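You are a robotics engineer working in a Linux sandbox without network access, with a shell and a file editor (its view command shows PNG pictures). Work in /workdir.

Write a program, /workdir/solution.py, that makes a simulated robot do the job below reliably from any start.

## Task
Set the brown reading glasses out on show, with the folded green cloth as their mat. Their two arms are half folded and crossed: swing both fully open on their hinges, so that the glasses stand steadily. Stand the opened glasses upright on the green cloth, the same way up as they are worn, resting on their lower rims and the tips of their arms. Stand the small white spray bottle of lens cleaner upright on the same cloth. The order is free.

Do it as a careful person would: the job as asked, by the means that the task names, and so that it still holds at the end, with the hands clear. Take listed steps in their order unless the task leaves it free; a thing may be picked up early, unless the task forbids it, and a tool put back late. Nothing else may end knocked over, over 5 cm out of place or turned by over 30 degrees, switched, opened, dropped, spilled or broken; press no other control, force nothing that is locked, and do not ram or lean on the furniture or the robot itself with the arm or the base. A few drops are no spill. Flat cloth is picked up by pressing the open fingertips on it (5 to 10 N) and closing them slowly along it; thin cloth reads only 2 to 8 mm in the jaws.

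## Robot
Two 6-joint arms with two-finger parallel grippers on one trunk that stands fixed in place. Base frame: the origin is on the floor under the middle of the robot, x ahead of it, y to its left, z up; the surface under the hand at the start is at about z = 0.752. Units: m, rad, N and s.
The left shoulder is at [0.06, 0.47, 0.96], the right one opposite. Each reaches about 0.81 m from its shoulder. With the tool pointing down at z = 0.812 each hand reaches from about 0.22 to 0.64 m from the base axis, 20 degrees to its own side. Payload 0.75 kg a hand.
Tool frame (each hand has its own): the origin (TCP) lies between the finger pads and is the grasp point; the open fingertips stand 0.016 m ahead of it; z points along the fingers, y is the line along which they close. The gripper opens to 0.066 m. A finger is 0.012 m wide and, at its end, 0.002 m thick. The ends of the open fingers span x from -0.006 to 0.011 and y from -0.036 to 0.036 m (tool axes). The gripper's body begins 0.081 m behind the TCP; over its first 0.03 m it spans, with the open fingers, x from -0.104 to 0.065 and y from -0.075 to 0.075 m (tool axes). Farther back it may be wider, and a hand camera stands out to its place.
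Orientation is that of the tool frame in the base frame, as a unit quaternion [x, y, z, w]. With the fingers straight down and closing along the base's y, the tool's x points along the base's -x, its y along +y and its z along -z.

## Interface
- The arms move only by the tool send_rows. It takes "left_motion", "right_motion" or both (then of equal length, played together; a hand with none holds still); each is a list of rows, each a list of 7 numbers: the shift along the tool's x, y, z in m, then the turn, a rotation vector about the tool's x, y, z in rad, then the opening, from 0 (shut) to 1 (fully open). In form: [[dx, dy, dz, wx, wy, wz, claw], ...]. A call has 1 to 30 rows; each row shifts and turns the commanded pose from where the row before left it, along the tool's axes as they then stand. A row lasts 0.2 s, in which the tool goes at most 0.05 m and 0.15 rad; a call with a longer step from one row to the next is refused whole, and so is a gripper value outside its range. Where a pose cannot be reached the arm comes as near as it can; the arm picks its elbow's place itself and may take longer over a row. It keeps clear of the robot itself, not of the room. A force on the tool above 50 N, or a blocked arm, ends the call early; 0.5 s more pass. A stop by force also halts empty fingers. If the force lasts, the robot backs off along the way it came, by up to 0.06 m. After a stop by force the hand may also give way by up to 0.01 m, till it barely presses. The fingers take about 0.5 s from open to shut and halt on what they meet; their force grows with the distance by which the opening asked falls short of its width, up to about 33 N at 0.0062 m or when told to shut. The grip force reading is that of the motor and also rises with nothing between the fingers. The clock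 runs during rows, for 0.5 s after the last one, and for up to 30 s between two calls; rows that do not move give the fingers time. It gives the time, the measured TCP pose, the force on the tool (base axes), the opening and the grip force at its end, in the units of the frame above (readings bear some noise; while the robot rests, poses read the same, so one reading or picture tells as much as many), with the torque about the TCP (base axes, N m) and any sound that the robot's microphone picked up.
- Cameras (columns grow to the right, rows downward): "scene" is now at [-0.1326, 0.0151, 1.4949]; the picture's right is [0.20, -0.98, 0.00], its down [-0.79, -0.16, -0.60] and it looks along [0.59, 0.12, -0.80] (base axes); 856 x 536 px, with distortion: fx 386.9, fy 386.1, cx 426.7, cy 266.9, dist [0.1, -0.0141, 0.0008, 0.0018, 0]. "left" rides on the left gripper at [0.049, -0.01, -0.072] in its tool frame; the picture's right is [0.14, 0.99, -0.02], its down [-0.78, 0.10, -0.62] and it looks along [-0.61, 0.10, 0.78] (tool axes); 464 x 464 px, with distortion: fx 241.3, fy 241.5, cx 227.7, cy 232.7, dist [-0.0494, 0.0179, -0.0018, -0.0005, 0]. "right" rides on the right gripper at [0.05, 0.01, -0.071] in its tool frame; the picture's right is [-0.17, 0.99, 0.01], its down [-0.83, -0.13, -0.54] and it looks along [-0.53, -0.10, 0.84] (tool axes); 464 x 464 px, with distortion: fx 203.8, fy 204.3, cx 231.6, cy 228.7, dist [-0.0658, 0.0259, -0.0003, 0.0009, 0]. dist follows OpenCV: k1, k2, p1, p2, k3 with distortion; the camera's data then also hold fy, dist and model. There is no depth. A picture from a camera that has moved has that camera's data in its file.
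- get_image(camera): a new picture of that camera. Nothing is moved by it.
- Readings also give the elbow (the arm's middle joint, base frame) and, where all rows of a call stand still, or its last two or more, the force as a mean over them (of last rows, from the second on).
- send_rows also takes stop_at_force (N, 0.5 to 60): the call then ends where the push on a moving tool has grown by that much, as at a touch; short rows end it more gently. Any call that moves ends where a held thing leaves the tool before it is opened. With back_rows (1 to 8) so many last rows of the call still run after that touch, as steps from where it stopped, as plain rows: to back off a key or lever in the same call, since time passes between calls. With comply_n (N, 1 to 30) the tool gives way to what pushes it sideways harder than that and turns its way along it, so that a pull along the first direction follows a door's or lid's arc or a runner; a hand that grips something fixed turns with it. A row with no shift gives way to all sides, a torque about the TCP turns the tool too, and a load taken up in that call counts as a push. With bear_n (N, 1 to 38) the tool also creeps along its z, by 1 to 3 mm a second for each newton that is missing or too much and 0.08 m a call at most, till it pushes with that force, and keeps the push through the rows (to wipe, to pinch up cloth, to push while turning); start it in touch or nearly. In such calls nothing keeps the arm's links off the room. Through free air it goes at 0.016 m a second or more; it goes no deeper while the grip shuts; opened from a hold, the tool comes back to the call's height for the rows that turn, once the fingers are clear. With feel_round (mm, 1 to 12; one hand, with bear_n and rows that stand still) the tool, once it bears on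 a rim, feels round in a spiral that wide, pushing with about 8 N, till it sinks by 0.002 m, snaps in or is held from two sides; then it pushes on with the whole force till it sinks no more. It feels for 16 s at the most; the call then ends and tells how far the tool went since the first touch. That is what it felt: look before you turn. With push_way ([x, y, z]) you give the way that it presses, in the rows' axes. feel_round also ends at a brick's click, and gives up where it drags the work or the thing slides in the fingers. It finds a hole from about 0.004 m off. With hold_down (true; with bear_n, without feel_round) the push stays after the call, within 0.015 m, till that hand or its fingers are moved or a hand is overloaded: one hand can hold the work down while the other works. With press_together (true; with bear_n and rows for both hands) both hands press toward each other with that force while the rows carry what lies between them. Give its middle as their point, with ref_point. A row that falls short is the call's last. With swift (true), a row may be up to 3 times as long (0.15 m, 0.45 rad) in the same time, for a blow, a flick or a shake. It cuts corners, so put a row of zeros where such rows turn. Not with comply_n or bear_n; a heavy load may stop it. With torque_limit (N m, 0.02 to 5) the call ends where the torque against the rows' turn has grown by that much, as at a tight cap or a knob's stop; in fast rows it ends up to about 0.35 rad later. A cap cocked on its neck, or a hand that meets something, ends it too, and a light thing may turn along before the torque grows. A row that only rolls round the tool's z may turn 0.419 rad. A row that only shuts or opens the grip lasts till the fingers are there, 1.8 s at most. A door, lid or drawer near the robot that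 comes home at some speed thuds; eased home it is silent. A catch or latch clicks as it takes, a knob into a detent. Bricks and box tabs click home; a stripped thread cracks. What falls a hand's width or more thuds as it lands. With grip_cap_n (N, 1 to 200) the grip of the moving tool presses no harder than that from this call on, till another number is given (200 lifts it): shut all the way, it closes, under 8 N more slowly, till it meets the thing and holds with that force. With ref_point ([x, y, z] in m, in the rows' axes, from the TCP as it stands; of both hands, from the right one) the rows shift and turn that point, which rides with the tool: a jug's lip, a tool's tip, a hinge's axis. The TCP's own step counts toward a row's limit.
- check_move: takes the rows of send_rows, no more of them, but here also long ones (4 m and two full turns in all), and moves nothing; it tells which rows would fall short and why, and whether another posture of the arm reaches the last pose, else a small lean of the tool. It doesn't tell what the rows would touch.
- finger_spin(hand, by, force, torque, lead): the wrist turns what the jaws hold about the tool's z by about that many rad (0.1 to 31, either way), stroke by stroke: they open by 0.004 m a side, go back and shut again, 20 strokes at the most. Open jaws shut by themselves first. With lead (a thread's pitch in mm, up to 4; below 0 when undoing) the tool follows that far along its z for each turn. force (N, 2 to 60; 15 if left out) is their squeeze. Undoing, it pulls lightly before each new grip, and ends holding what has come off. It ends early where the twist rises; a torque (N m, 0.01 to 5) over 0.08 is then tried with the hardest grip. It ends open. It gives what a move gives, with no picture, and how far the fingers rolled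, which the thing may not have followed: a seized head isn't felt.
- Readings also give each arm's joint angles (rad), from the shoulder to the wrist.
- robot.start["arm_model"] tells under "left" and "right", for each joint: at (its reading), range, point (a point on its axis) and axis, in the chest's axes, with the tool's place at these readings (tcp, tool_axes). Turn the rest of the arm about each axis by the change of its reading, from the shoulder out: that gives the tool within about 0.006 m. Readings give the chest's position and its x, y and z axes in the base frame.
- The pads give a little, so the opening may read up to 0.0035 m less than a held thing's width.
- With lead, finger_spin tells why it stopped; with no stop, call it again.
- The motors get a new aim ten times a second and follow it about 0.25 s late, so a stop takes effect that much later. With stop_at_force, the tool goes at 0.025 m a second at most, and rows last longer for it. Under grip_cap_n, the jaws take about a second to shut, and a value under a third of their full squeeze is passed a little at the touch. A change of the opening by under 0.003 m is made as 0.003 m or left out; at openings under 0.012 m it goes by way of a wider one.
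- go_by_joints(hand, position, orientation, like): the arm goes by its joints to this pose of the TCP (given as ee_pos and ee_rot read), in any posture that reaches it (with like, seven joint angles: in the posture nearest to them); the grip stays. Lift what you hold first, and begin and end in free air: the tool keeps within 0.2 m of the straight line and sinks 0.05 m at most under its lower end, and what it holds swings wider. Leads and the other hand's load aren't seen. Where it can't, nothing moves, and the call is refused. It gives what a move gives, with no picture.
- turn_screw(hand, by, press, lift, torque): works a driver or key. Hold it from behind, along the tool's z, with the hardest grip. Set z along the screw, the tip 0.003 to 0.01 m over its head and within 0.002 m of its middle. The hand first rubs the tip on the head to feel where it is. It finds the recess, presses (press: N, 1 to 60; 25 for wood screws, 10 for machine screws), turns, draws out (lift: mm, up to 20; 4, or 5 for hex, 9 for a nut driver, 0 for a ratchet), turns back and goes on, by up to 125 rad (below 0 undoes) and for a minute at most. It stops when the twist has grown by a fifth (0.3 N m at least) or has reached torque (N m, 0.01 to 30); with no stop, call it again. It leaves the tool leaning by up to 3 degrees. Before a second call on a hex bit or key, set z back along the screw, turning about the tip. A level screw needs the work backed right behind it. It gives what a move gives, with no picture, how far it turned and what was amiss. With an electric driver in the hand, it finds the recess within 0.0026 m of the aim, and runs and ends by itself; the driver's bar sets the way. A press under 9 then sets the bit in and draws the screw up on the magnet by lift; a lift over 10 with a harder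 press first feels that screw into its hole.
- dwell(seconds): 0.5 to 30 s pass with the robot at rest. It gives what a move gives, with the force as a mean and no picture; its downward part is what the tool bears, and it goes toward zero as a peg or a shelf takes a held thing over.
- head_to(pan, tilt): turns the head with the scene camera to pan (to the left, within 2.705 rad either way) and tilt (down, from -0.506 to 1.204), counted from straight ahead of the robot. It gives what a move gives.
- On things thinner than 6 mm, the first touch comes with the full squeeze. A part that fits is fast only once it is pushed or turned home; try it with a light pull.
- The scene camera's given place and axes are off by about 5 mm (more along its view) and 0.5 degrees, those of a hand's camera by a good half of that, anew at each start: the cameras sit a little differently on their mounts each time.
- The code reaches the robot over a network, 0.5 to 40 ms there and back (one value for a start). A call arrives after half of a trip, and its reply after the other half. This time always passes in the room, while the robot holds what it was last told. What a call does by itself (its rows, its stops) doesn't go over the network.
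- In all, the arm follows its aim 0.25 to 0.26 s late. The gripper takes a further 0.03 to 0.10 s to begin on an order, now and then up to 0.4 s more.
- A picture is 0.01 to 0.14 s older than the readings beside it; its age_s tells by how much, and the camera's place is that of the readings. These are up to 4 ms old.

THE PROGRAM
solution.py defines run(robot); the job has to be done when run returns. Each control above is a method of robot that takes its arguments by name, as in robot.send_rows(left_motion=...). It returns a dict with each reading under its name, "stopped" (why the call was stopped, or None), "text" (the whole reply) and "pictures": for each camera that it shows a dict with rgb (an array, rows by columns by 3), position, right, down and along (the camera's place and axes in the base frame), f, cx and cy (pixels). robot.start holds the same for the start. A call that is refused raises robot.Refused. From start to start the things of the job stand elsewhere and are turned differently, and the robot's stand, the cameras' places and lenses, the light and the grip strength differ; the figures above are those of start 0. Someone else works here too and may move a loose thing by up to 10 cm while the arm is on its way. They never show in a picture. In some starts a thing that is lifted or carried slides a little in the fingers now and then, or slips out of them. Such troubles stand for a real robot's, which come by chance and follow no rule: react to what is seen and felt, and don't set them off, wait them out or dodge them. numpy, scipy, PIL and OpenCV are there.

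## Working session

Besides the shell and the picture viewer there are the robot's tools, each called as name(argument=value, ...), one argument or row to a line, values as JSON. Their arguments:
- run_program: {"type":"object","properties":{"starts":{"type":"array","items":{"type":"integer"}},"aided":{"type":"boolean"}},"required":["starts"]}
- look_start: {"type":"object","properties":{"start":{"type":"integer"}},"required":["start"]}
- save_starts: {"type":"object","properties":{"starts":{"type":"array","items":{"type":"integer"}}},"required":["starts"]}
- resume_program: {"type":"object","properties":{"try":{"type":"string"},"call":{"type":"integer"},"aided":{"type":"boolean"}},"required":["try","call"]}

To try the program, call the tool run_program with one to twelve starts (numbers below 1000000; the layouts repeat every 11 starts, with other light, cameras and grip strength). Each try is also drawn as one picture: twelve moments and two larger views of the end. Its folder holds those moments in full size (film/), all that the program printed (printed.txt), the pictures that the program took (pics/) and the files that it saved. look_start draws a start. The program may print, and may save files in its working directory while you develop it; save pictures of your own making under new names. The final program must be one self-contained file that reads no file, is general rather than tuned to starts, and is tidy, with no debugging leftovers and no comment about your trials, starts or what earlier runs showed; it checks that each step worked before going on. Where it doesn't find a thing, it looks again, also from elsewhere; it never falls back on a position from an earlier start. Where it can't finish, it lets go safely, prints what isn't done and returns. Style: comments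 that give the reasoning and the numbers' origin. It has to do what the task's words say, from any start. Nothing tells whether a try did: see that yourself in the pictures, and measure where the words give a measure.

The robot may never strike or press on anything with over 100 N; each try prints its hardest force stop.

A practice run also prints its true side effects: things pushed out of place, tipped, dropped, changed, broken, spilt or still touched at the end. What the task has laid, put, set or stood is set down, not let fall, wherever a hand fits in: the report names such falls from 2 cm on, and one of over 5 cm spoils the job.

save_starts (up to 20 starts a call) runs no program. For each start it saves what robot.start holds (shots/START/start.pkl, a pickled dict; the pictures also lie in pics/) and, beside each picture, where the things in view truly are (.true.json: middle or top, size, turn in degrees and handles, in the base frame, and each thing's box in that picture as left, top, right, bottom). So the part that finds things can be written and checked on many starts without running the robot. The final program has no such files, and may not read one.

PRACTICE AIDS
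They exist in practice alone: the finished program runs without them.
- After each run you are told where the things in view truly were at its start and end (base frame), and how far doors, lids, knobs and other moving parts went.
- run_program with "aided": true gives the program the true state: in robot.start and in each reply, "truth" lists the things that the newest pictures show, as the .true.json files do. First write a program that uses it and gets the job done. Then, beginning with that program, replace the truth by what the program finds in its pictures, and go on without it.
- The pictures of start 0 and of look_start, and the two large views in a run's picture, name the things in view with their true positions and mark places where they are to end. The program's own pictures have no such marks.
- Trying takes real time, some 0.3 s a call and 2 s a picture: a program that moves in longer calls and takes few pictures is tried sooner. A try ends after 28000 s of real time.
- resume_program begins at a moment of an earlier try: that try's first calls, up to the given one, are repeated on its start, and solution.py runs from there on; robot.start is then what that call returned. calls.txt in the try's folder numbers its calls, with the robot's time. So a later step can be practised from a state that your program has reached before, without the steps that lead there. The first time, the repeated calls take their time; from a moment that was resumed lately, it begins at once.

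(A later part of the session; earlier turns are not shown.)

```bash
cd /workdir && ls && wc -l dev/p*.py dev/tail.py && cat dev/build.sh && cat dev/p6_job.py
```

```text
dev
pics
runs
shots
solution.py
start0
v
   154 dev/p1_kin.py
    44 dev/p2_body.py
   690 dev/p3_see.py
   115 dev/p4_arms.py
   401 dev/p5_plan.py
   496 dev/p6_job.py
    95 dev/tail.py
  1995 total
#!/bin/bash
cd /workdir; cat dev/p1_kin.py dev/p2_body.py dev/p3_see.py dev/p4_arms.py dev/p5_plan.py dev/p6_job.py > solution.py
[ "$1" = final ] || cat dev/tail.py >> solution.py
python3 -c "import solution"


# ---------------------------------------------------------------- finding the things

# Out of the scene camera's way: high, near the own shoulder, fingers down; the right hand also away from the shelf.
PARKED = {"left": np.array([0.1, -0.35, 1.75, 0, 1.55, 0]), "right": np.array([0.25, -0.35, 1.75, 0, 1.55, 0])}
THINGS = (CLOTH, GLASSES, BOTTLE)
# The distance at which each fills the picture above the fingers, and a slope of sight at which its height shows.
SIGHT = {CLOTH: (0.29, 55 * DEG), GLASSES: (0.24, 55 * DEG), BOTTLE: (0.23, 42 * DEG)}
SEARCH_SIGHT = (0.3, 55 * DEG)


class Lookout:
    """Finds the things with the scene camera, and measures them with the hands' cameras."""

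    def __init__(self, arms, planner):
        self.arms, self.belief, self.planner = arms, arms.belief, planner
        self.lost = set(THINGS)

    def travel(self, hand, pose, opening=None):
        self.arms.play(hand, self.planner.swing(hand, pose, max(self.arms.gaps[hand], opening or 0)), opening)

    def park(self, *hands):
        for hand in hands:
            if abs(self.arms.true_joints(hand) - PARKED[hand]).max() > 0.15:
                self.travel(hand, tool_at(hand, PARKED[hand]))

    def view_of(self, target, shape=None, hands=HANDS, prefer=None, shun=()):
        """A picture of a point, by whichever of these hands has the best view; None if none has any."""
        if len(hands) > 1:
            hands = sorted(hands, key=lambda hand: np.linalg.norm(target - SHOULDER[hand]))
        for hand in hands:
            if len(hands) > 1:
                self.park(OTHER[hand])
            cost, pose = self.planner.viewpoint(hand, target, *SIGHT.get(shape, SEARCH_SIGHT), shape, prefer, shun)
            if np.isfinite(cost):
                self.travel(hand, pose, FULL_GAP)
                return self.arms.picture(hand)
        return None

    def middle(self, shape):
        return apply(self.planner.pose(shape), shape.MIDDLE * self.planner.size(shape))

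    def see(self, shape, view, share=0.25):
        """Fit a thing where it is expected, and learn from it if at least this share of it is in plain sight."""
        fit = self.belief.match(shape, view)
        if not fit.is_plain(share) or fit.surprise > 5.5 or (shape in self.lost and fit.likeness < 0.4):
            return None
        self.belief.accept(shape, view, fit)
        return fit

    def misses(self, shape, view):
        return self.belief.match(shape, view).is_absent()

    def look(self, shape, hands=HANDS, prefer=None):
        """Measure a thing from close by, and again from another side if the picture leaves a doubt."""
        tried, shown = [], None
        for _ in range(2):
            view = self.view_of(self.middle(shape), shape, hands, prefer, tried)
            if view is None:
                break
            if shape is CLOTH and shape in self.lost:
                self.turn_cloth(view)
            fit = self.see(shape, view, 0.2 if shape.name in self.belief.holder else 0.5)
            if fit:
                shown = view
                if shape is not GLASSES or all(fit.share_seen(part) > 0.4 for part in GLASSES.SIDES):
                    break
            else:
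                self.belief.loosen(shape.name, 6 * DEG, FOLDS)
            tried.append(self.belief.eye(view)[:3, 3])
        if shown is None:
            self.lose(shape)
        return shown

    def lose(self, shape):
        self.lost.add(shape)
        raise Setback(f"the {shape.name}: not where expected")

    def turn_cloth(self, view):
        """From afar the cloth's four sides look alike; settle which is which."""
        index, merits = self.belief.at["cloth"][3], []
        self.belief.loosen("cloth", [0.002, 0.002, 1.5 * DEG, 0.01], [0, 1, 3, SIZE])
        for _ in range(4):
            merits.append(self.belief.match(CLOTH, view).support())
            self.belief.x[index] += np.pi / 2
        self.belief.x[index] += np.pi / 2 * np.argmax(merits)

    def footing(self, shape, inside):
        """Height over the desk mat, its uncertainty and that of the tilt, for a thing whose points lie so far inside the cloth."""
        if shape is CLOTH or np.max(inside) < -0.02:
            return (-0.0017 if shape is CLOTH else -0.0005), 0.001, 0.5 * DEG  # the bare wood is 2 mm under the mat
        top = self.belief["cloth"][2] + CLOTH.TOP * self.planner.size(CLOTH) - self.planner.desk
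        return (top, 0.002, 3 * DEG) if np.min(inside) > 0 else (top / 2, top / 2, 5 * DEG)

    def rest(self, shape):
        """Tell the filter that a thing rests on the desk or the cloth."""
        state, at = self.belief[shape.name], self.belief.at
        inside = 0 if shape is CLOTH else self.planner.on_cloth(apply(state_pose(state), shape.balls(state)[:, :3]))
        height, give, tilt = self.footing(shape, inside)
        lying = state[5] > 1
        resting = [height + lying * BOTTLE.RADIUS * state[6], 0, lying * np.pi / 2]
        self.belief.learn_zero(lambda x: x[at[shape.name][[2, 4, 5]]] - resting - [x[at["desk"][0]], 0, 0], [give, tilt, tilt])

    def search(self, shape, view, around=None):
        """Fits of a thing anywhere within reach on the desk, or near a point; the best first."""
        belief, eye = self.belief, self.belief.eye(view)
        step = SEARCH_STEP * (0.4 if shape is BOTTLE else 1)  # the bottle is narrow
        places = np.mgrid[0.2:0.85:step, -0.7:0.8:step, 0:1].reshape(3, -1).T + UP * self.planner.desk
        places = places[np.min([np.linalg.norm(places - SHOULDER[hand], axis=1) for hand in HANDS], axis=0) < REACH]
        height, give, tilt = 0.0, 0.001, 0.01
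        if around is not None:
            places = places[np.linalg.norm(places[:, :2] - around[:2], axis=1) < 0.15]
            height, give, _ = self.footing(shape, 0 if shape is CLOTH else self.planner.on_cloth(places))
            tilt = 0.06  # a hand's camera may still be that far off
        like = np.r_[np.zeros(6), shape.EXTRA]
        sizes = np.multiply(shape.SIZES, self.planner.size(CLOTH) if "cloth" in belief else 1)
        sigma = np.r_[0.008, 0.008, give, 0.1, tilt, tilt, np.array(shape.EXTRA_SIGMA) / 2]
        matcher = Matcher(shape, view, eye, places)
        fits = []
        if shape.name in belief:
            like[6:], sizes = belief[shape.name][6:], [self.planner.size(shape)]
            sigma[6:] = np.maximum(sigma[6:] / 2, belief.sigma(shape.name)[6:])
            for upset in shape.mishaps(like):
                fits += matcher.search(places + UP * (height + upset[2]), upset, sizes, shape.YAWS, sigma, 3)
        fits += matcher.search(places + UP * height, like, sizes, shape.YAWS, sigma, 24)
        return sorted(fits, key=lambda fit: -fit.merit())

    def adopt(self, shape, view, fit):
        """Believe a thing to rest where a search has found it."""
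        belief, name = self.belief, shape.name
        if name not in belief:
            belief.reset(name, fit.state, np.ones(len(fit.state)))
            # Desk and things are scaled together, the glasses by some percent more.
            belief.learn_zero(lambda x: x[belief.at[name][6]] / shape.EXTRA[0] - x[belief.at["desk"]] / 0.749,
                              [0.06 if shape is GLASSES else 0.015])
        belief.reset(name, fit.state[POSE], [0.1, 0.1, 0.1, 0.3, 0.3, 0.3], POSE)
        belief.reset(name, fit.state[FOLDS], 8 * DEG, FOLDS)
        self.rest(shape)
        belief.accept(shape, view, fit)

    def scene_fits(self, shape, pan):
        """A scene picture, and the best fits in it at three different places."""
        self.park(*HANDS)
        self.arms.turn_head(pan, 0.87)  # this tilt centres the desk
        view, fits = self.arms.picture("scene"), []
        for fit in self.search(shape, view):
            if fit.merit() > 0.4 and all(np.linalg.norm(fit.state[:2] - other.state[:2]) > 0.025 for other in fits):
                fits.append(fit)
        return view, fits[:3]

    def leads(self, shape):
        """Pictures and fits that may show a lost thing, the likeliest first."""
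        def from_close(places):
            for place in places:
                place = np.r_[place[:2], self.planner.desk]
                view = self.view_of(place)
                for fit in self.search(shape, view, place)[:1] if view else ():
                    if fit.is_plain(0.4) and fit.likeness > 0.4:
                        yield view, fit

        if shape.name in self.belief:
            yield from from_close([self.middle(shape)])
        for pan in (0.0, 0.4):
            view, fits = self.scene_fits(shape, pan)
            yield from ((view, fit) for fit in fits)
        yield from from_close([fit.state for fit in fits] + list(grid_of((0.33, 0.53), (0.1, 0.3, 0.5, -0.1, -0.3))))

    def find(self, shape):
        """Follow the leads until a close look bears one out."""
        if shape.name in self.belief:  # what moved the glasses may have moved their arms too
            self.belief.loosen(shape.name, 12 * DEG, FOLDS)
        for view, fit in self.leads(shape):
            before = self.belief.copy()
            self.adopt(shape, view, fit)
            try:
                self.look(shape)
            except Setback:
                self.belief.restore(before)
                continue
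            self.lost.discard(shape)
            if shape is not CLOTH:
                self.planner.found_at.setdefault(shape, self.middle(shape)[:2])
            return True
        return False


# ---------------------------------------------------------------- the job

FULLY_OPEN = 2.5 * DEG  # a fold is measured to about 0.7 degrees
GRIP_FORCE = 15  # N: holds the bridge against a push on an arm, and does not crush frame or bottle
# Along and about the tool's axes: what a held thing usually yields between two looks, and what if it slides.
CREEP = np.array([0.0015, 0.001, 0.0015, 0.025, 0.05, 0.025])
SLIDE = np.array([0.006, 0.002, 0.006, 0.1, 0.25, 0.1])


class Job:
    def __init__(self, robot):
        self.arms = Arms(robot)
        self.belief = self.arms.belief
        self.planner = Planner(self.arms)
        self.lookout = Lookout(self.arms, self.planner)
        self.spare_yaws = itertools.cycle(np.array([90, 45, 135, 0]) * DEG)  # another each time, lest a dead end repeat

    # ------------------------------------------------------------ how things stand

    def folded_arms(self, limit):
        """The arms that are not yet open. The less folded one lies on top of the other, so it comes first."""
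        folds = self.belief["glasses"][7:]
        return [int(i) + 1 for i in np.argsort(folds) if folds[i] > limit]

    def is_upright(self, shape, within):
        return self.planner.pose(shape)[2, 2] > np.cos(within)

    def stands_on_cloth(self, shape):
        return (shape.name not in self.belief.holder and self.is_upright(shape, 8 * DEG)
                and self.planner.margin(shape, self.planner.pose(shape)) > -0.003)

    def undone(self):
        if self.lookout.lost:
            return [f"the {shape.name} could not be found" for shape in THINGS if shape in self.lookout.lost]
        checks = ((not self.folded_arms(2 * FULLY_OPEN), "the glasses are not fully open"),
                  (self.stands_on_cloth(GLASSES), "the glasses do not stand on the cloth"),
                  (self.stands_on_cloth(BOTTLE), "the bottle does not stand on the cloth"))
        return [words for done, words in checks if not done]

    def measure_hold(self, shape, hand, prefer=None):
        """See with the free hand's camera how a thing sits in the other hand; gives the picture."""
        self.belief.slip(shape.name, SLIDE / 2)
        if shape is BOTTLE:
            self.feel_bottle(hand)
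            self.lookout.see(shape, self.arms.picture(hand), 0.2)  # its lean shows best from close by
        return self.lookout.look(shape, [OTHER[hand]], prefer)

    def feel_bottle(self, hand):
        """The jaws' opening tells whether they hold the bottle by its body, by its pump or not at all."""
        belief, size, tool = self.belief, self.planner.size(BOTTLE), self.arms.true_tool(hand)
        share = self.arms.gaps[hand] / (HELD_GAP[BOTTLE] * size)
        if share < 0.25:
            self.lookout.lose(BOTTLE)
        if share < 0.75:
            belief.slip("bottle", SLIDE * [4, 1, 5, 1, 1, 1])
            belief.learn_zero(lambda x: apply(inverse(belief.pose("bottle", self.arms, x)), tool[:3, 3])
                              - BOTTLE.PUMP * size, [0.006, 0.006, 0.012])

    # ------------------------------------------------------------ picking up and setting down

    def pick_up(self, shape, part=None):
        arms, planner, lookout = self.arms, self.planner, self.lookout
        hand, hold = planner.choose_grasp(shape, part)
        lookout.park(OTHER[hand])
        lookout.look(shape, [hand], prefer=planner.pose(shape) @ hold)
        # Each look on the way in shows whether someone has moved the thing. In doubt, back out and look again.
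        standoff = 0.07 if shape is GLASSES else 0.095
        lookout.travel(hand, backed(planner.pose(shape) @ hold, standoff), FULL_GAP)
        for again in (False, True):
            if not lookout.see(shape, arms.picture(hand)):
                lookout.lose(shape)
            arms.straight(hand, backed(planner.pose(shape) @ hold, 0.045), opening=OPEN_GAP[shape])
            arms.straight(hand, planner.pose(shape) @ hold, 0.012, within=0.0015)
            if again or not lookout.misses(shape, arms.picture(hand)):
                break
            arms.straight(hand, backed(arms.true_tool(hand), standoff))
            arms.grip(hand, [FULL_GAP])
        self.take(shape, hand)
        # The bottle shows in the jaws' opening; the bridge is too thin for that and has to be seen.
        if lookout.misses(shape, arms.picture(hand)) if shape is GLASSES else not self.holds_body(hand):
            self.measure_hold(shape, hand)
        return hand

    def holds_body(self, hand):
        return abs(self.arms.gaps[hand] - HELD_GAP[BOTTLE] * self.planner.size(BOTTLE)) < 0.006

    def carry(self, shape, hand, way):
        """If the bottle slides, the fingers catch it by the pump and drag its foot; so feel for that every few steps."""
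        gap = self.arms.gaps[hand]
        for leg in np.array_split(way, len(way) // 4 + 1 if shape is BOTTLE else 1):
            self.arms.follow(hand, leg)
            if self.arms.gaps[hand] < gap - 0.004:
                raise Setback(f"the {shape.name} slid in the fingers")

    def take(self, shape, hand):
        """Shut the fingers gently on a thing, which centres it and squares it up, and lift it."""
        arms, belief = self.arms, self.belief
        arms.ease(hand)
        arms.grip(hand, [*np.linspace(arms.opening[hand], HELD_GAP[shape] + 0.006, 4), 0, 0, 0, 0], grip_cap_n=GRIP_FORCE)
        belief.hand_over(shape.name, arms, hand)
        belief.slip(shape.name, [0.0015, 0.004, 0.0015, 0.15, 0.04, 0.15])
        belief.loosen(shape.name, 5 * DEG, FOLDS)  # the tips of the glasses' arms drag on the desk meanwhile
        points, to_tool = shape.PINCHED * self.planner.size(shape), inverse(arms.tools[hand])
        belief.learn_zero(lambda x: apply(to_tool @ state_pose(x[belief.at[shape.name]]), points)[:, 1],
                          [0.0007] * len(points))
        arms.follow(hand, self.planner.lift(shape, hand, self.planner.hold_of(shape, hand))[1])

    def release(self, shape, hand):
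        """Open the fingers just clear of a thing, letting it settle first while the pads still guide it."""
        self.belief.hand_over(shape.name, self.arms, None)
        self.belief.loosen(shape.name, [0.003, 0.003, 0.005, 0.04, 0.05, 0.05])
        self.arms.ease(hand)
        self.arms.grip(hand, [self.arms.opening[hand]] * 4, grip_cap_n=1)
        self.arms.grip(hand, np.minimum(self.arms.gaps[hand] + np.array([0.0035] * 6 + [0.007, 0.012]), FULL_GAP))

    def withdraw(self, hand):
        """Back a low hand out along its fingers, opening them some more if they are round something."""
        arms, tool = self.arms, self.arms.true_tool(hand)
        if tool[2, 3] < self.planner.desk + 0.13:
            if arms.opening[hand] > 0:
                arms.grip(hand, [min(arms.opening[hand] + 0.018, FULL_GAP)])
            way = np.array(line(tool, backed(tool, 0.09), 0.015))
            arms.follow(hand, way[np.minimum.accumulate(arms.room(hand, way)) > -0.15])

    def lower(self, hand, tool, press):
        """Bring a hand straight down to a pose, on the way pressing this much deeper."""
        arms = self.arms

        def height():
            return (arms.true_tool(hand) - tool)[2, 3]

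        arms.straight(hand, shifted(tool, UP * max(height(), 0.015)))
        arms.straight(hand, shifted(tool, UP * 0.013), 0.008, within=0.0015)
        deepest = shifted(tool, -UP * press)
        arms.follow(hand, line(arms.true_tool(hand), deepest, 0.004) + [deepest] * 5 + line(deepest, tool, 0.003))
        # Only the height is corrected now; a move to the side would drag the thing's foot.
        for _ in range(2):
            if height() > 0.002 or (press and height() < -0.001):
                arms.follow(hand, [shifted(arms.true_tool(hand), -UP * height())] * 2)
        # If the hand is still high, the thing bears on something, unless the arm is at its limit.
        if height() > 0.008 and "out of reach" in arms.reply["text"]:
            raise Setback(f"the {hand} hand could not be lowered")

    def props_bottle(self, hand):
        """Whether the bottle has tipped against one of the fingers that have just let it go."""
        self.belief.loosen("bottle", 8 * DEG, [4, 5])
        return (self.lookout.see(BOTTLE, self.arms.picture(hand))
                and abs(self.planner.pose(BOTTLE)[:2, 2] @ self.arms.true_tool(hand)[:2, 1]) > np.sin(6 * DEG))

    def put_down(self, shape, hand, goal, press=0.0):
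        """Set a thing down, and see that it stands."""
        lookout = self.lookout
        self.lower(hand, goal @ self.planner.hold_of(shape, hand), press)
        self.release(shape, hand)
        if shape is BOTTLE and self.props_bottle(hand):
            self.take(shape, hand)
            raise Setback("the bottle would not stand")
        lookout.rest(shape)
        self.withdraw(hand)
        lookout.see(CLOTH, lookout.look(shape, [hand]), 0.4)

    def set_aside(self, shape, hand):
        """Set a held thing on the bare desk, where it can be taken with a better hold or by the other hand."""
        self.lookout.park(OTHER[hand])
        # A bottle that has to be laid down is best raised again from across the desk.
        chart, index = self.planner.to_spare_place(shape, hand, next(self.spare_yaws) if shape is GLASSES else 0.0)
        self.carry(shape, hand, chart.way_to(index))
        self.measure_hold(shape, hand)
        self.put_down(shape, hand, self.planner.levelled(chart.poses[index], chart.hold, -0.002))

    def stand_on_cloth(self, shape, hand):
        planner, lookout = self.planner, self.lookout
        lookout.park(OTHER[hand])
        cost, chart, index = planner.to_cloth(shape, hand, planner.hold_of(shape, hand), planner.pose(shape))
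        if not np.isfinite(cost):
            self.set_aside(shape, hand)
            return
        self.carry(shape, hand, chart.way_to(index))
        if not lookout.see(CLOTH, self.measure_hold(shape, hand), 0.4):
            lookout.look(CLOTH, [OTHER[hand]])
        self.put_down(shape, hand, planner.goals(shape)[0][index], PRESS_DEPTH[shape])

    # ------------------------------------------------------------ opening the glasses

    def open_arm(self, part, holder, beyond):
        """Swing an arm of the held glasses open with the other hand's shut fingers; False if there is no way to."""
        arms, planner, lookout, pusher = self.arms, self.planner, self.lookout, OTHER[holder]
        cost, chart, index, axes, length = planner.to_push(part, holder, planner.hold_of(GLASSES, holder), planner.pose(GLASSES))
        if cost > 3 * REGRASP:
            return False

        def path():
            return planner.pose(GLASSES) @ planner.push_path(part, axes, length, beyond)

        way = chart.way_to(index)
        if ball_gap(arm_balls(holder, way, 0.0), planner.arm_now(pusher)).min() < 0.025:
            lookout.park(pusher)
        arms.follow(holder, way)
        self.measure_hold(GLASSES, holder, prefer=path()[0])
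        lookout.travel(pusher, path()[0], 0.0)
        self.belief.slip("glasses", CREEP / 2)
        view = arms.picture(pusher)
        if not lookout.see(GLASSES, view) and lookout.misses(GLASSES, view):
            lookout.lose(GLASSES)
        _, inside, *arc, off, above = path()
        # From now on the arm may stand anywhere between its old fold and the stop.
        fold = self.belief["glasses"][SIZE + part]
        self.belief.reset("glasses", fold / 4, fold / 3 + 3 * DEG, SIZE + part)
        self.belief.loosen("glasses", 3 * DEG, FOLDS)
        arms.straight(pusher, backed(inside, 0.03), within=0.003)
        arms.straight(pusher, inside, 0.01)
        arms.follow(pusher, [pose for a, b in zip([inside] + arc, arc) for pose in line(a, b, 0.006)])
        arms.straight(pusher, arc[-1], within=0.0015)
        arms.follow(pusher, line(arc[-1], off, 0.006) + line(off, above))
        self.measure_hold(GLASSES, holder)
        return True

    def set_out_glasses(self):
        folded = self.folded_arms(FULLY_OPEN)
        holder = self.pick_up(GLASSES, folded[0] if folded else None)
        for part in folded:
            # Past the stop, the pads and the soft wrist give way; push farther only if that was not enough.
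            for beyond in (0.006, 0.009):
                if part in self.folded_arms(FULLY_OPEN) and not self.open_arm(part, holder, beyond):
                    break
            if part in self.folded_arms(2 * FULLY_OPEN):
                self.set_aside(GLASSES, holder)
                return
        self.stand_on_cloth(GLASSES, holder)

    # ------------------------------------------------------------ the whole

    def free_hands(self):
        """After a setback: get both hands empty and clear, without letting anything fall."""
        holders = {self.belief.holder[s.name][0]: s for s in THINGS if s.name in self.belief.holder}
        for hand in HANDS:
            if hand not in holders:
                self.withdraw(hand)
        for hand, shape in holders.items():
            try:
                self.lookout.lost.discard(shape)
                self.belief.slip(shape.name, SLIDE)
                self.measure_hold(shape, hand)
                self.set_aside(shape, hand)
            except Setback:
                self.lookout.lost.add(shape)
                if shape.name in self.belief.holder:
                    self.let_go(shape, hand)

    def let_go(self, shape, hand):
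        """Open a hand; if anything may still be between its fingers, first lower it to where that would stand."""
        tool = self.arms.true_tool(hand)
        floor = self.planner.desk + (CLOTH.TOP if self.planner.on_cloth(tool[:3, 3]) > -0.06 else 0)
        drop = self.planner.pose(shape)[2, 3] - floor - 0.002
        try:
            if self.arms.gaps[hand] > 0.001 and drop > 0:
                self.arms.straight(hand, shifted(tool, -UP * drop), 0.006)
        finally:
            self.release(shape, hand)
        self.withdraw(hand)

    def next_step(self):
        """Do the next thing that is not done; True when nothing is left that can be done."""
        for shape in THINGS:
            if shape in self.lookout.lost and not self.lookout.find(shape):
                return True
        if self.folded_arms(2 * FULLY_OPEN) or not self.stands_on_cloth(GLASSES):
            # The glasses need the whole cloth; the bottle then goes between their arms.
            if self.planner.on_cloth(self.lookout.middle(BOTTLE)) > -0.04:
                self.set_aside(BOTTLE, self.pick_up(BOTTLE))
            else:
                self.set_out_glasses()
        elif not self.stands_on_cloth(BOTTLE):
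            self.stand_on_cloth(BOTTLE, self.pick_up(BOTTLE))
        else:
            self.belief.loosen("glasses", CREEP)
            self.belief.loosen("glasses", 3 * DEG, FOLDS)
            view = self.lookout.look(GLASSES)
            for shape in (CLOTH, BOTTLE):
                if not self.lookout.see(shape, view, 0.4):
                    self.lookout.look(shape)
            return not self.undone()
        return False

    def run(self):
        upset = False
        for _ in range(24):
            try:
                if upset:
                    self.free_hands()
                upset = False
                if self.next_step():
                    break
            except Setback as setback:
                print("Setback:", setback)
                upset = True
        try:
            for shape in THINGS:
                if shape.name in self.belief.holder:
                    self.let_go(shape, self.belief.holder[shape.name][0])
            self.free_hands()
            self.lookout.park(*HANDS)
        except Setback as setback:
            print("The hands could not be parked:", setback)
        print("Not done: " + "; ".join(self.undone()) if self.undone() else "Done.")


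def run(robot):
    Job(robot).run()
```

```bash
cd /workdir && cat dev/p1_kin.py dev/p2_body.py dev/p4_arms.py
```

```text
"""Open the reading glasses and stand them, with the spray bottle, on the green cloth."""
import copy
import itertools

import cv2
import numpy as np
from scipy.linalg import block_diag
from scipy.sparse import csr_matrix
from scipy.sparse.csgraph import dijkstra
from scipy.spatial import cKDTree
from scipy.spatial.transform import Rotation

# ---------------------------------------------------------------- geometry
# Poses are 4 x 4 matrices in the base frame; lengths are in m, angles in rad.

DEG = np.pi / 180
UP = np.array([0.0, 0.0, 1.0])


def unit(v):
    v = np.asarray(v, float)
    return v / (np.linalg.norm(v, axis=-1, keepdims=True) + 1e-12)


def wrap(angle):
    return (angle + np.pi) % (2 * np.pi) - np.pi


def heading(v):
    return np.arctan2(v[1], v[0])


def rot_x(a):
    c, s = np.cos(a), np.sin(a)
    return np.array([[1, 0, 0], [0, c, -s], [0, s, c]])


def rot_y(a):
    c, s = np.cos(a), np.sin(a)
    return np.array([[c, 0, s], [0, 1, 0], [-s, 0, c]])


def rot_z(a):
    c, s = np.cos(a), np.sin(a)
    return np.array([[c, -s, 0], [s, c, 0], [0, 0, 1]])


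def rot_of(vector):
    return cv2.Rodrigues(np.array(vector, float))[0]


def vector_of(rot):
    return Rotation.from_matrix(rot).as_rotvec()


def pose_of(place=(0, 0, 0), rot=None):
    pose = np.eye(4)
    pose[:3, 3] = place
    if rot is not None:
        pose[:3, :3] = rot
    return pose


def nudge(six):
    """The pose for a shift and a rotation vector."""
    return pose_of(six[:3], rot_of(six[3:6]))


def inverse(pose):
    return pose_of(-pose[:3, :3].T @ pose[:3, 3], pose[:3, :3].T)


def apply(pose, points):
    return np.asarray(points) @ pose[:3, :3].T + pose[:3, 3]


def shifted(pose, by):
    return pose_of(by) @ pose


def backed(pose, distance):
    """The tool drawn back along its fingers."""
    return pose @ pose_of([0, 0, -distance])


def line(start, end, step=0.02, turn=0.1):
    """Poses along the straight way from start (left out) to end."""
    shift, spin = end[:3, 3] - start[:3, 3], vector_of(end[:3, :3] @ start[:3, :3].T)
    count = int(max(np.linalg.norm(shift) / step, np.linalg.norm(spin) / turn)) + 1
    return [pose_of(start[:3, 3] + shift * t, rot_of(spin * t) @ start[:3, :3])
            for t in np.arange(1, count + 1) / count]


def grid_of(*values):
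    return np.array(list(itertools.product(*values)))


def leaning(way, lean, roll=0.0):
    """Tool axes with the fingers leaning from straight down toward the heading `way`.

    At roll 0 the hand's camera is on the underside."""
    return rot_z(way) @ rot_y(np.pi - lean) @ rot_z(roll)


# ---------------------------------------------------------------- the arms' build
# Lengths and ranges are those of robot.start["arm_model"]. The left arm counts its
# three rolling joints the other way round; with those signs undone both arms are alike.

HANDS = ("left", "right")
OTHER = {"left": "right", "right": "left"}
SHOULDER = {"left": np.array([0.06, 0.47, 0.96]), "right": np.array([0.06, -0.47, 0.96])}
JOINT_SIGNS = {"left": np.array([-1, 1, 1, -1, 1, -1]), "right": np.ones(6)}
UPPER_ARM, FOREARM, WRIST_TO_TCP, ELBOW_CRANK = 0.3058, 0.3, 0.1998, 0.1959
FULL_GAP = 0.066
REACH = 0.78  # from the shoulder, with elbow and wrist still a little bent
# The joints' ranges less a margin. The elbow stays short of full stretch and the wrist
# stays bent one way, because rows fall short in the singular postures.
JOINT_LOW = np.array([-2.0, -1.0, 0.55, -2.3, 0.25, -2.93])
JOINT_HIGH = np.array([2.0, 1.19, 2.7, 2.3, 2.1, 2.93])


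def links(hand, q):
    """Elbow, wrist and tool pose at the joint angles q."""
    waist = rot_z(q[0])
    elbow = SHOULDER[hand] + waist @ rot_y(q[1] + ELBOW_CRANK)[:, 2] * UPPER_ARM
    forearm = waist @ rot_y(q[1] + q[2])
    wrist = elbow + forearm[:, 2] * FOREARM
    tool = forearm @ rot_z(q[3]) @ rot_y(q[4]) @ rot_z(q[5])
    return elbow, wrist, pose_of(wrist + tool[:, 2] * WRIST_TO_TCP, tool)


def tool_at(hand, q):
    return links(hand, q)[2]


def joints_for(hand, poses):
    """Joint angles for one or many tool poses, elbow up. Out of reach, the elbow comes out stretched."""
    poses = np.asarray(poses)
    x, y, z = np.moveaxis(poses[..., :3, 3] - WRIST_TO_TCP * poses[..., :3, 2] - SHOULDER[hand], -1, 0)
    span, slope, waist = np.sqrt(x * x + y * y + z * z), np.arctan2(np.hypot(x, y), z), np.arctan2(y, x)
    excess = UPPER_ARM ** 2 - FOREARM ** 2
    upper = slope - np.arccos(np.clip((span ** 2 + excess) / (2 * UPPER_ARM * span), -1, 1))
    fore = slope + np.arccos(np.clip((span ** 2 - excess) / (2 * FOREARM * span), -1, 1))
    cw, sw, cf, sf = np.cos(waist), np.sin(waist), np.cos(fore), np.sin(fore)
    forearm_axes = np.array([[cw * cf, sw * cf, -sf], [-sw, cw, 0 * cw], [cw * sf, sw * sf, cf]])
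    m = np.einsum("ij...,...jk->ik...", forearm_axes, poses[..., :3, :3])
    return np.stack([waist, upper - ELBOW_CRANK, fore - upper + ELBOW_CRANK, np.arctan2(m[1, 2], m[0, 2]),
                     np.arctan2(np.hypot(m[0, 2], m[1, 2]), m[2, 2]), np.arctan2(m[2, 1], -m[2, 0])], axis=-1)


def joint_room(q):
    """How far the tightest joint is from the end of its allowed range."""
    return np.minimum(q - JOINT_LOW, JOINT_HIGH - q).min(axis=-1)


def finger_corners(gap):
    """Corners of the two wedge-shaped fingers in tool axes, as the hand cameras show them."""
    sections = [(0.017, -0.007, 0.008, 0.003), (-0.055, -0.023, 0.023, 0.033)]  # z, x, x, thickness
    return [np.array([[x, side * (gap / 2 + y), z] for z, low, high, thick in sections
                      for x in (low, high) for y in (0, thick)]) for side in (1, -1)]


def moved_balls(poses, balls):
    """Balls (x, y, z, radius), carried to one or many poses."""
    poses = np.asarray(poses)
    centres = balls[:, :3] @ np.swapaxes(poses[..., :3, :3], -1, -2) + poses[..., None, :3, 3]
    return np.concatenate([centres, np.broadcast_to(balls[:, 3:], centres.shape[:-1] + (1,))], axis=-1)


def hand_balls(poses, gap):
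    """Balls that cover a hand: fingers, rail, camera, bracket and wrist."""
    balls = [[0, side * (gap / 2 + y), z, r] for y, z, r in
             ((0.001, 0.007, 0.009), (0.003, -0.02, 0.017), (0.008, -0.055, 0.026)) for side in (1, -1)]
    balls += [[0, side * y, z, r] for y, z, r in ((0.058, -0.095, 0.025), (0.023, -0.1, 0.033)) for side in (1, -1)]
    balls += [[0.052, 0, -0.085, 0.018], [-0.08, 0, -0.11, 0.034], [-0.045, 0, -0.135, 0.025],
              [0, 0, -0.15, 0.042], [0, 0, -0.2, 0.045]]
    return moved_balls(poses, np.array(balls))


FINGER_BALLS = 6  # the first so many of the balls are the fingers'


def arm_balls(hand, poses, gap):
    """Balls that cover a hand and its forearm."""
    poses = np.asarray(poses)
    q = joints_for(hand, poses)
    waist, fore = q[..., 0], q[..., 1] + q[..., 2]
    along = np.stack([np.cos(waist) * np.sin(fore), np.sin(waist) * np.sin(fore), np.cos(fore), 0 * fore], axis=-1)
    balls = hand_balls(poses, gap)
    return np.concatenate([balls, balls[..., -1:, :] - along[..., None, :] * np.linspace(0.06, FOREARM, 5)[:, None]],
                          axis=-2)


def ball_gap(a, b):
    """The least distance between two sets of balls (or between many pairs of sets)."""
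    a, b = a[..., :, None, :], b[..., None, :, :]
    return (np.linalg.norm(a[..., :3] - b[..., :3], axis=-1) - a[..., 3] - b[..., 3]).min(axis=(-1, -2), initial=1.0)


# ---------------------------------------------------------------- moving

class Setback(Exception):
    """A step did not work out; the job looks at how things stand and goes on from there."""


# Friction leaves each joint short of its command by about this much (from the readings).
DEAD_BAND = np.array([0.0025, 0.019, 0.007, 0.003, 0.003, 0.003])
MOST_LEAD = DEAD_BAND + 0.012  # allows for more friction, yet presses only lightly on whatever blocks a hand


class Arms:
    """Moves the hands to true poses, making up for the believed offsets and for friction."""

    def __init__(self, robot):
        self.robot = robot
        self.read(robot.start)
        self.belief = Belief(self.joints)
        self.aim = {hand: self.reading(hand) for hand in HANDS}  # the joint angles that the motors strive for
        self.opening = {hand: FULL_GAP for hand in HANDS}
        # How each hand's camera sits, and what it sees past its open fingers.
        self.cameras = {hand: View(hand, robot.start["pictures"][hand], self.joints, self.tools, self.opening)
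                        for hand in HANDS}
        self.sights = {hand: self.cameras[hand].clear_sight() for hand in HANDS}

    def read(self, reply):
        self.reply = reply
        self.tools = {h: pose_of(reply[h + "_ee_pos"], Rotation.from_quat(reply[h + "_ee_rot"]).as_matrix())
                      for h in HANDS}
        self.joints = {h: np.delete(reply[h + "_joint angles"], 2) * JOINT_SIGNS[h] for h in HANDS}
        self.gaps = {h: reply[h + "_finger_gap"] for h in HANDS}

    def reading(self, hand):
        """The joint angles that go with the tool's pose as it is read."""
        return joints_for(hand, self.tools[hand])

    def true_joints(self, hand):
        return self.belief.true_joints(hand, self.joints[hand])

    def true_tool(self, hand):
        return self.belief.correction(hand, self.joints[hand]) @ self.tools[hand]

    def room(self, hand, poses):
        """The joints' room at true poses; below 0 they can't be taken."""
        return joint_room(joints_for(hand, poses) - self.belief[hand][:6])

    def picture(self, camera):
        picture = self.robot.get_image(camera=camera)["pictures"][camera]
        view = View(camera, picture, self.joints, self.tools, self.gaps)
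        self.belief.begin(view)
        return view

    def turn_head(self, pan, tilt):
        self.read(self.robot.head_to(pan=pan, tilt=tilt))

    def send(self, hand, rows, **options):
        for first in range(0, len(rows), 30):
            try:
                self.read(self.robot.send_rows(**{hand + "_motion": rows[first:first + 30]}, **options))
            except self.robot.Refused as refusal:
                raise Setback(f"a move was refused: {refusal}") from refusal
            if self.reply["stopped"]:
                self.aim[hand] = self.reading(hand)
                raise Setback(f"the {hand} hand was stopped: {self.reply['stopped']}")

    def rows_to(self, hand, aim):
        """Rows that take a hand's command on to these joint angles."""
        start = tool_at(hand, self.aim[hand])
        poses = line(start, tool_at(hand, aim), 0.048, 0.145)  # just within a row's limits
        steps = [inverse(a) @ b for a, b in zip([start] + poses, poses)]
        self.aim[hand] = aim
        return [[*step[:3, 3].tolist(), *vector_of(step[:3, :3]).tolist(), self.opening[hand] / FULL_GAP] for step in steps]

    def play(self, hand, path, opening=None):
        """Go through these true joint angles, each joint's command leading it by its dead band."""
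        if opening is not None:
            self.opening[hand] = opening
        start = resting = self.reading(hand)
        lead, rows = np.clip(self.aim[hand] - start, -MOST_LEAD, MOST_LEAD), []
        for true in path:
            q = 2 * true - self.belief.true_joints(hand, true)
            way = np.sign(q - resting) * (abs(q - resting) > 0.002)
            # A joint that goes on a little the same way keeps the lead that it has shown to need.
            needed = np.where(abs(q - start) < 0.03, np.maximum(way * lead, DEAD_BAND), DEAD_BAND)
            lead, resting = np.where(way, way * needed, lead), np.where(way, q, resting)
            rows += self.rows_to(hand, resting + lead)
        self.send(hand, rows)
        miss = inverse(self.tools[hand]) @ tool_at(hand, self.aim[hand])
        if np.linalg.norm(miss[:3, 3]) > 0.045 or np.linalg.norm(vector_of(miss[:3, :3])) > 0.2:
            raise Setback(f"the {hand} hand fell short of its aim")
        lag = resting - self.reading(hand)
        if abs(resting - start)[:3].max() > 0.15 and abs(lag).max() < 0.03:
            self.aim[hand] -= lag  # after a long move, a small lag is a change of sag and not a strain in the joints

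    def ease(self, hand):
        """Take back the lead, under which a hand would creep on by some millimetres."""
        lead = np.clip(self.aim[hand] - self.reading(hand), -DEAD_BAND, DEAD_BAND)
        self.send(hand, self.rows_to(hand, self.aim[hand] - lead))

    def follow(self, hand, poses, opening=None):
        self.play(hand, joints_for(hand, poses), opening)

    def straight(self, hand, pose, step=0.015, opening=None, within=None):
        """Go straight to a pose; with `within`, correct until the fingers are that near to it."""
        self.follow(hand, line(self.true_tool(hand), pose, step), opening)
        for _ in range(3 if within else 0):
            if np.linalg.norm((self.true_tool(hand) - pose)[:3, 3]) > within:
                self.follow(hand, [pose, pose])

    def grip(self, hand, openings, **options):
        """Take the fingers through these openings, one to a row."""
        self.opening[hand] = float(openings[-1])
        self.send(hand, [[0.0] * 6 + [float(gap) / FULL_GAP] for gap in openings], **options)
```

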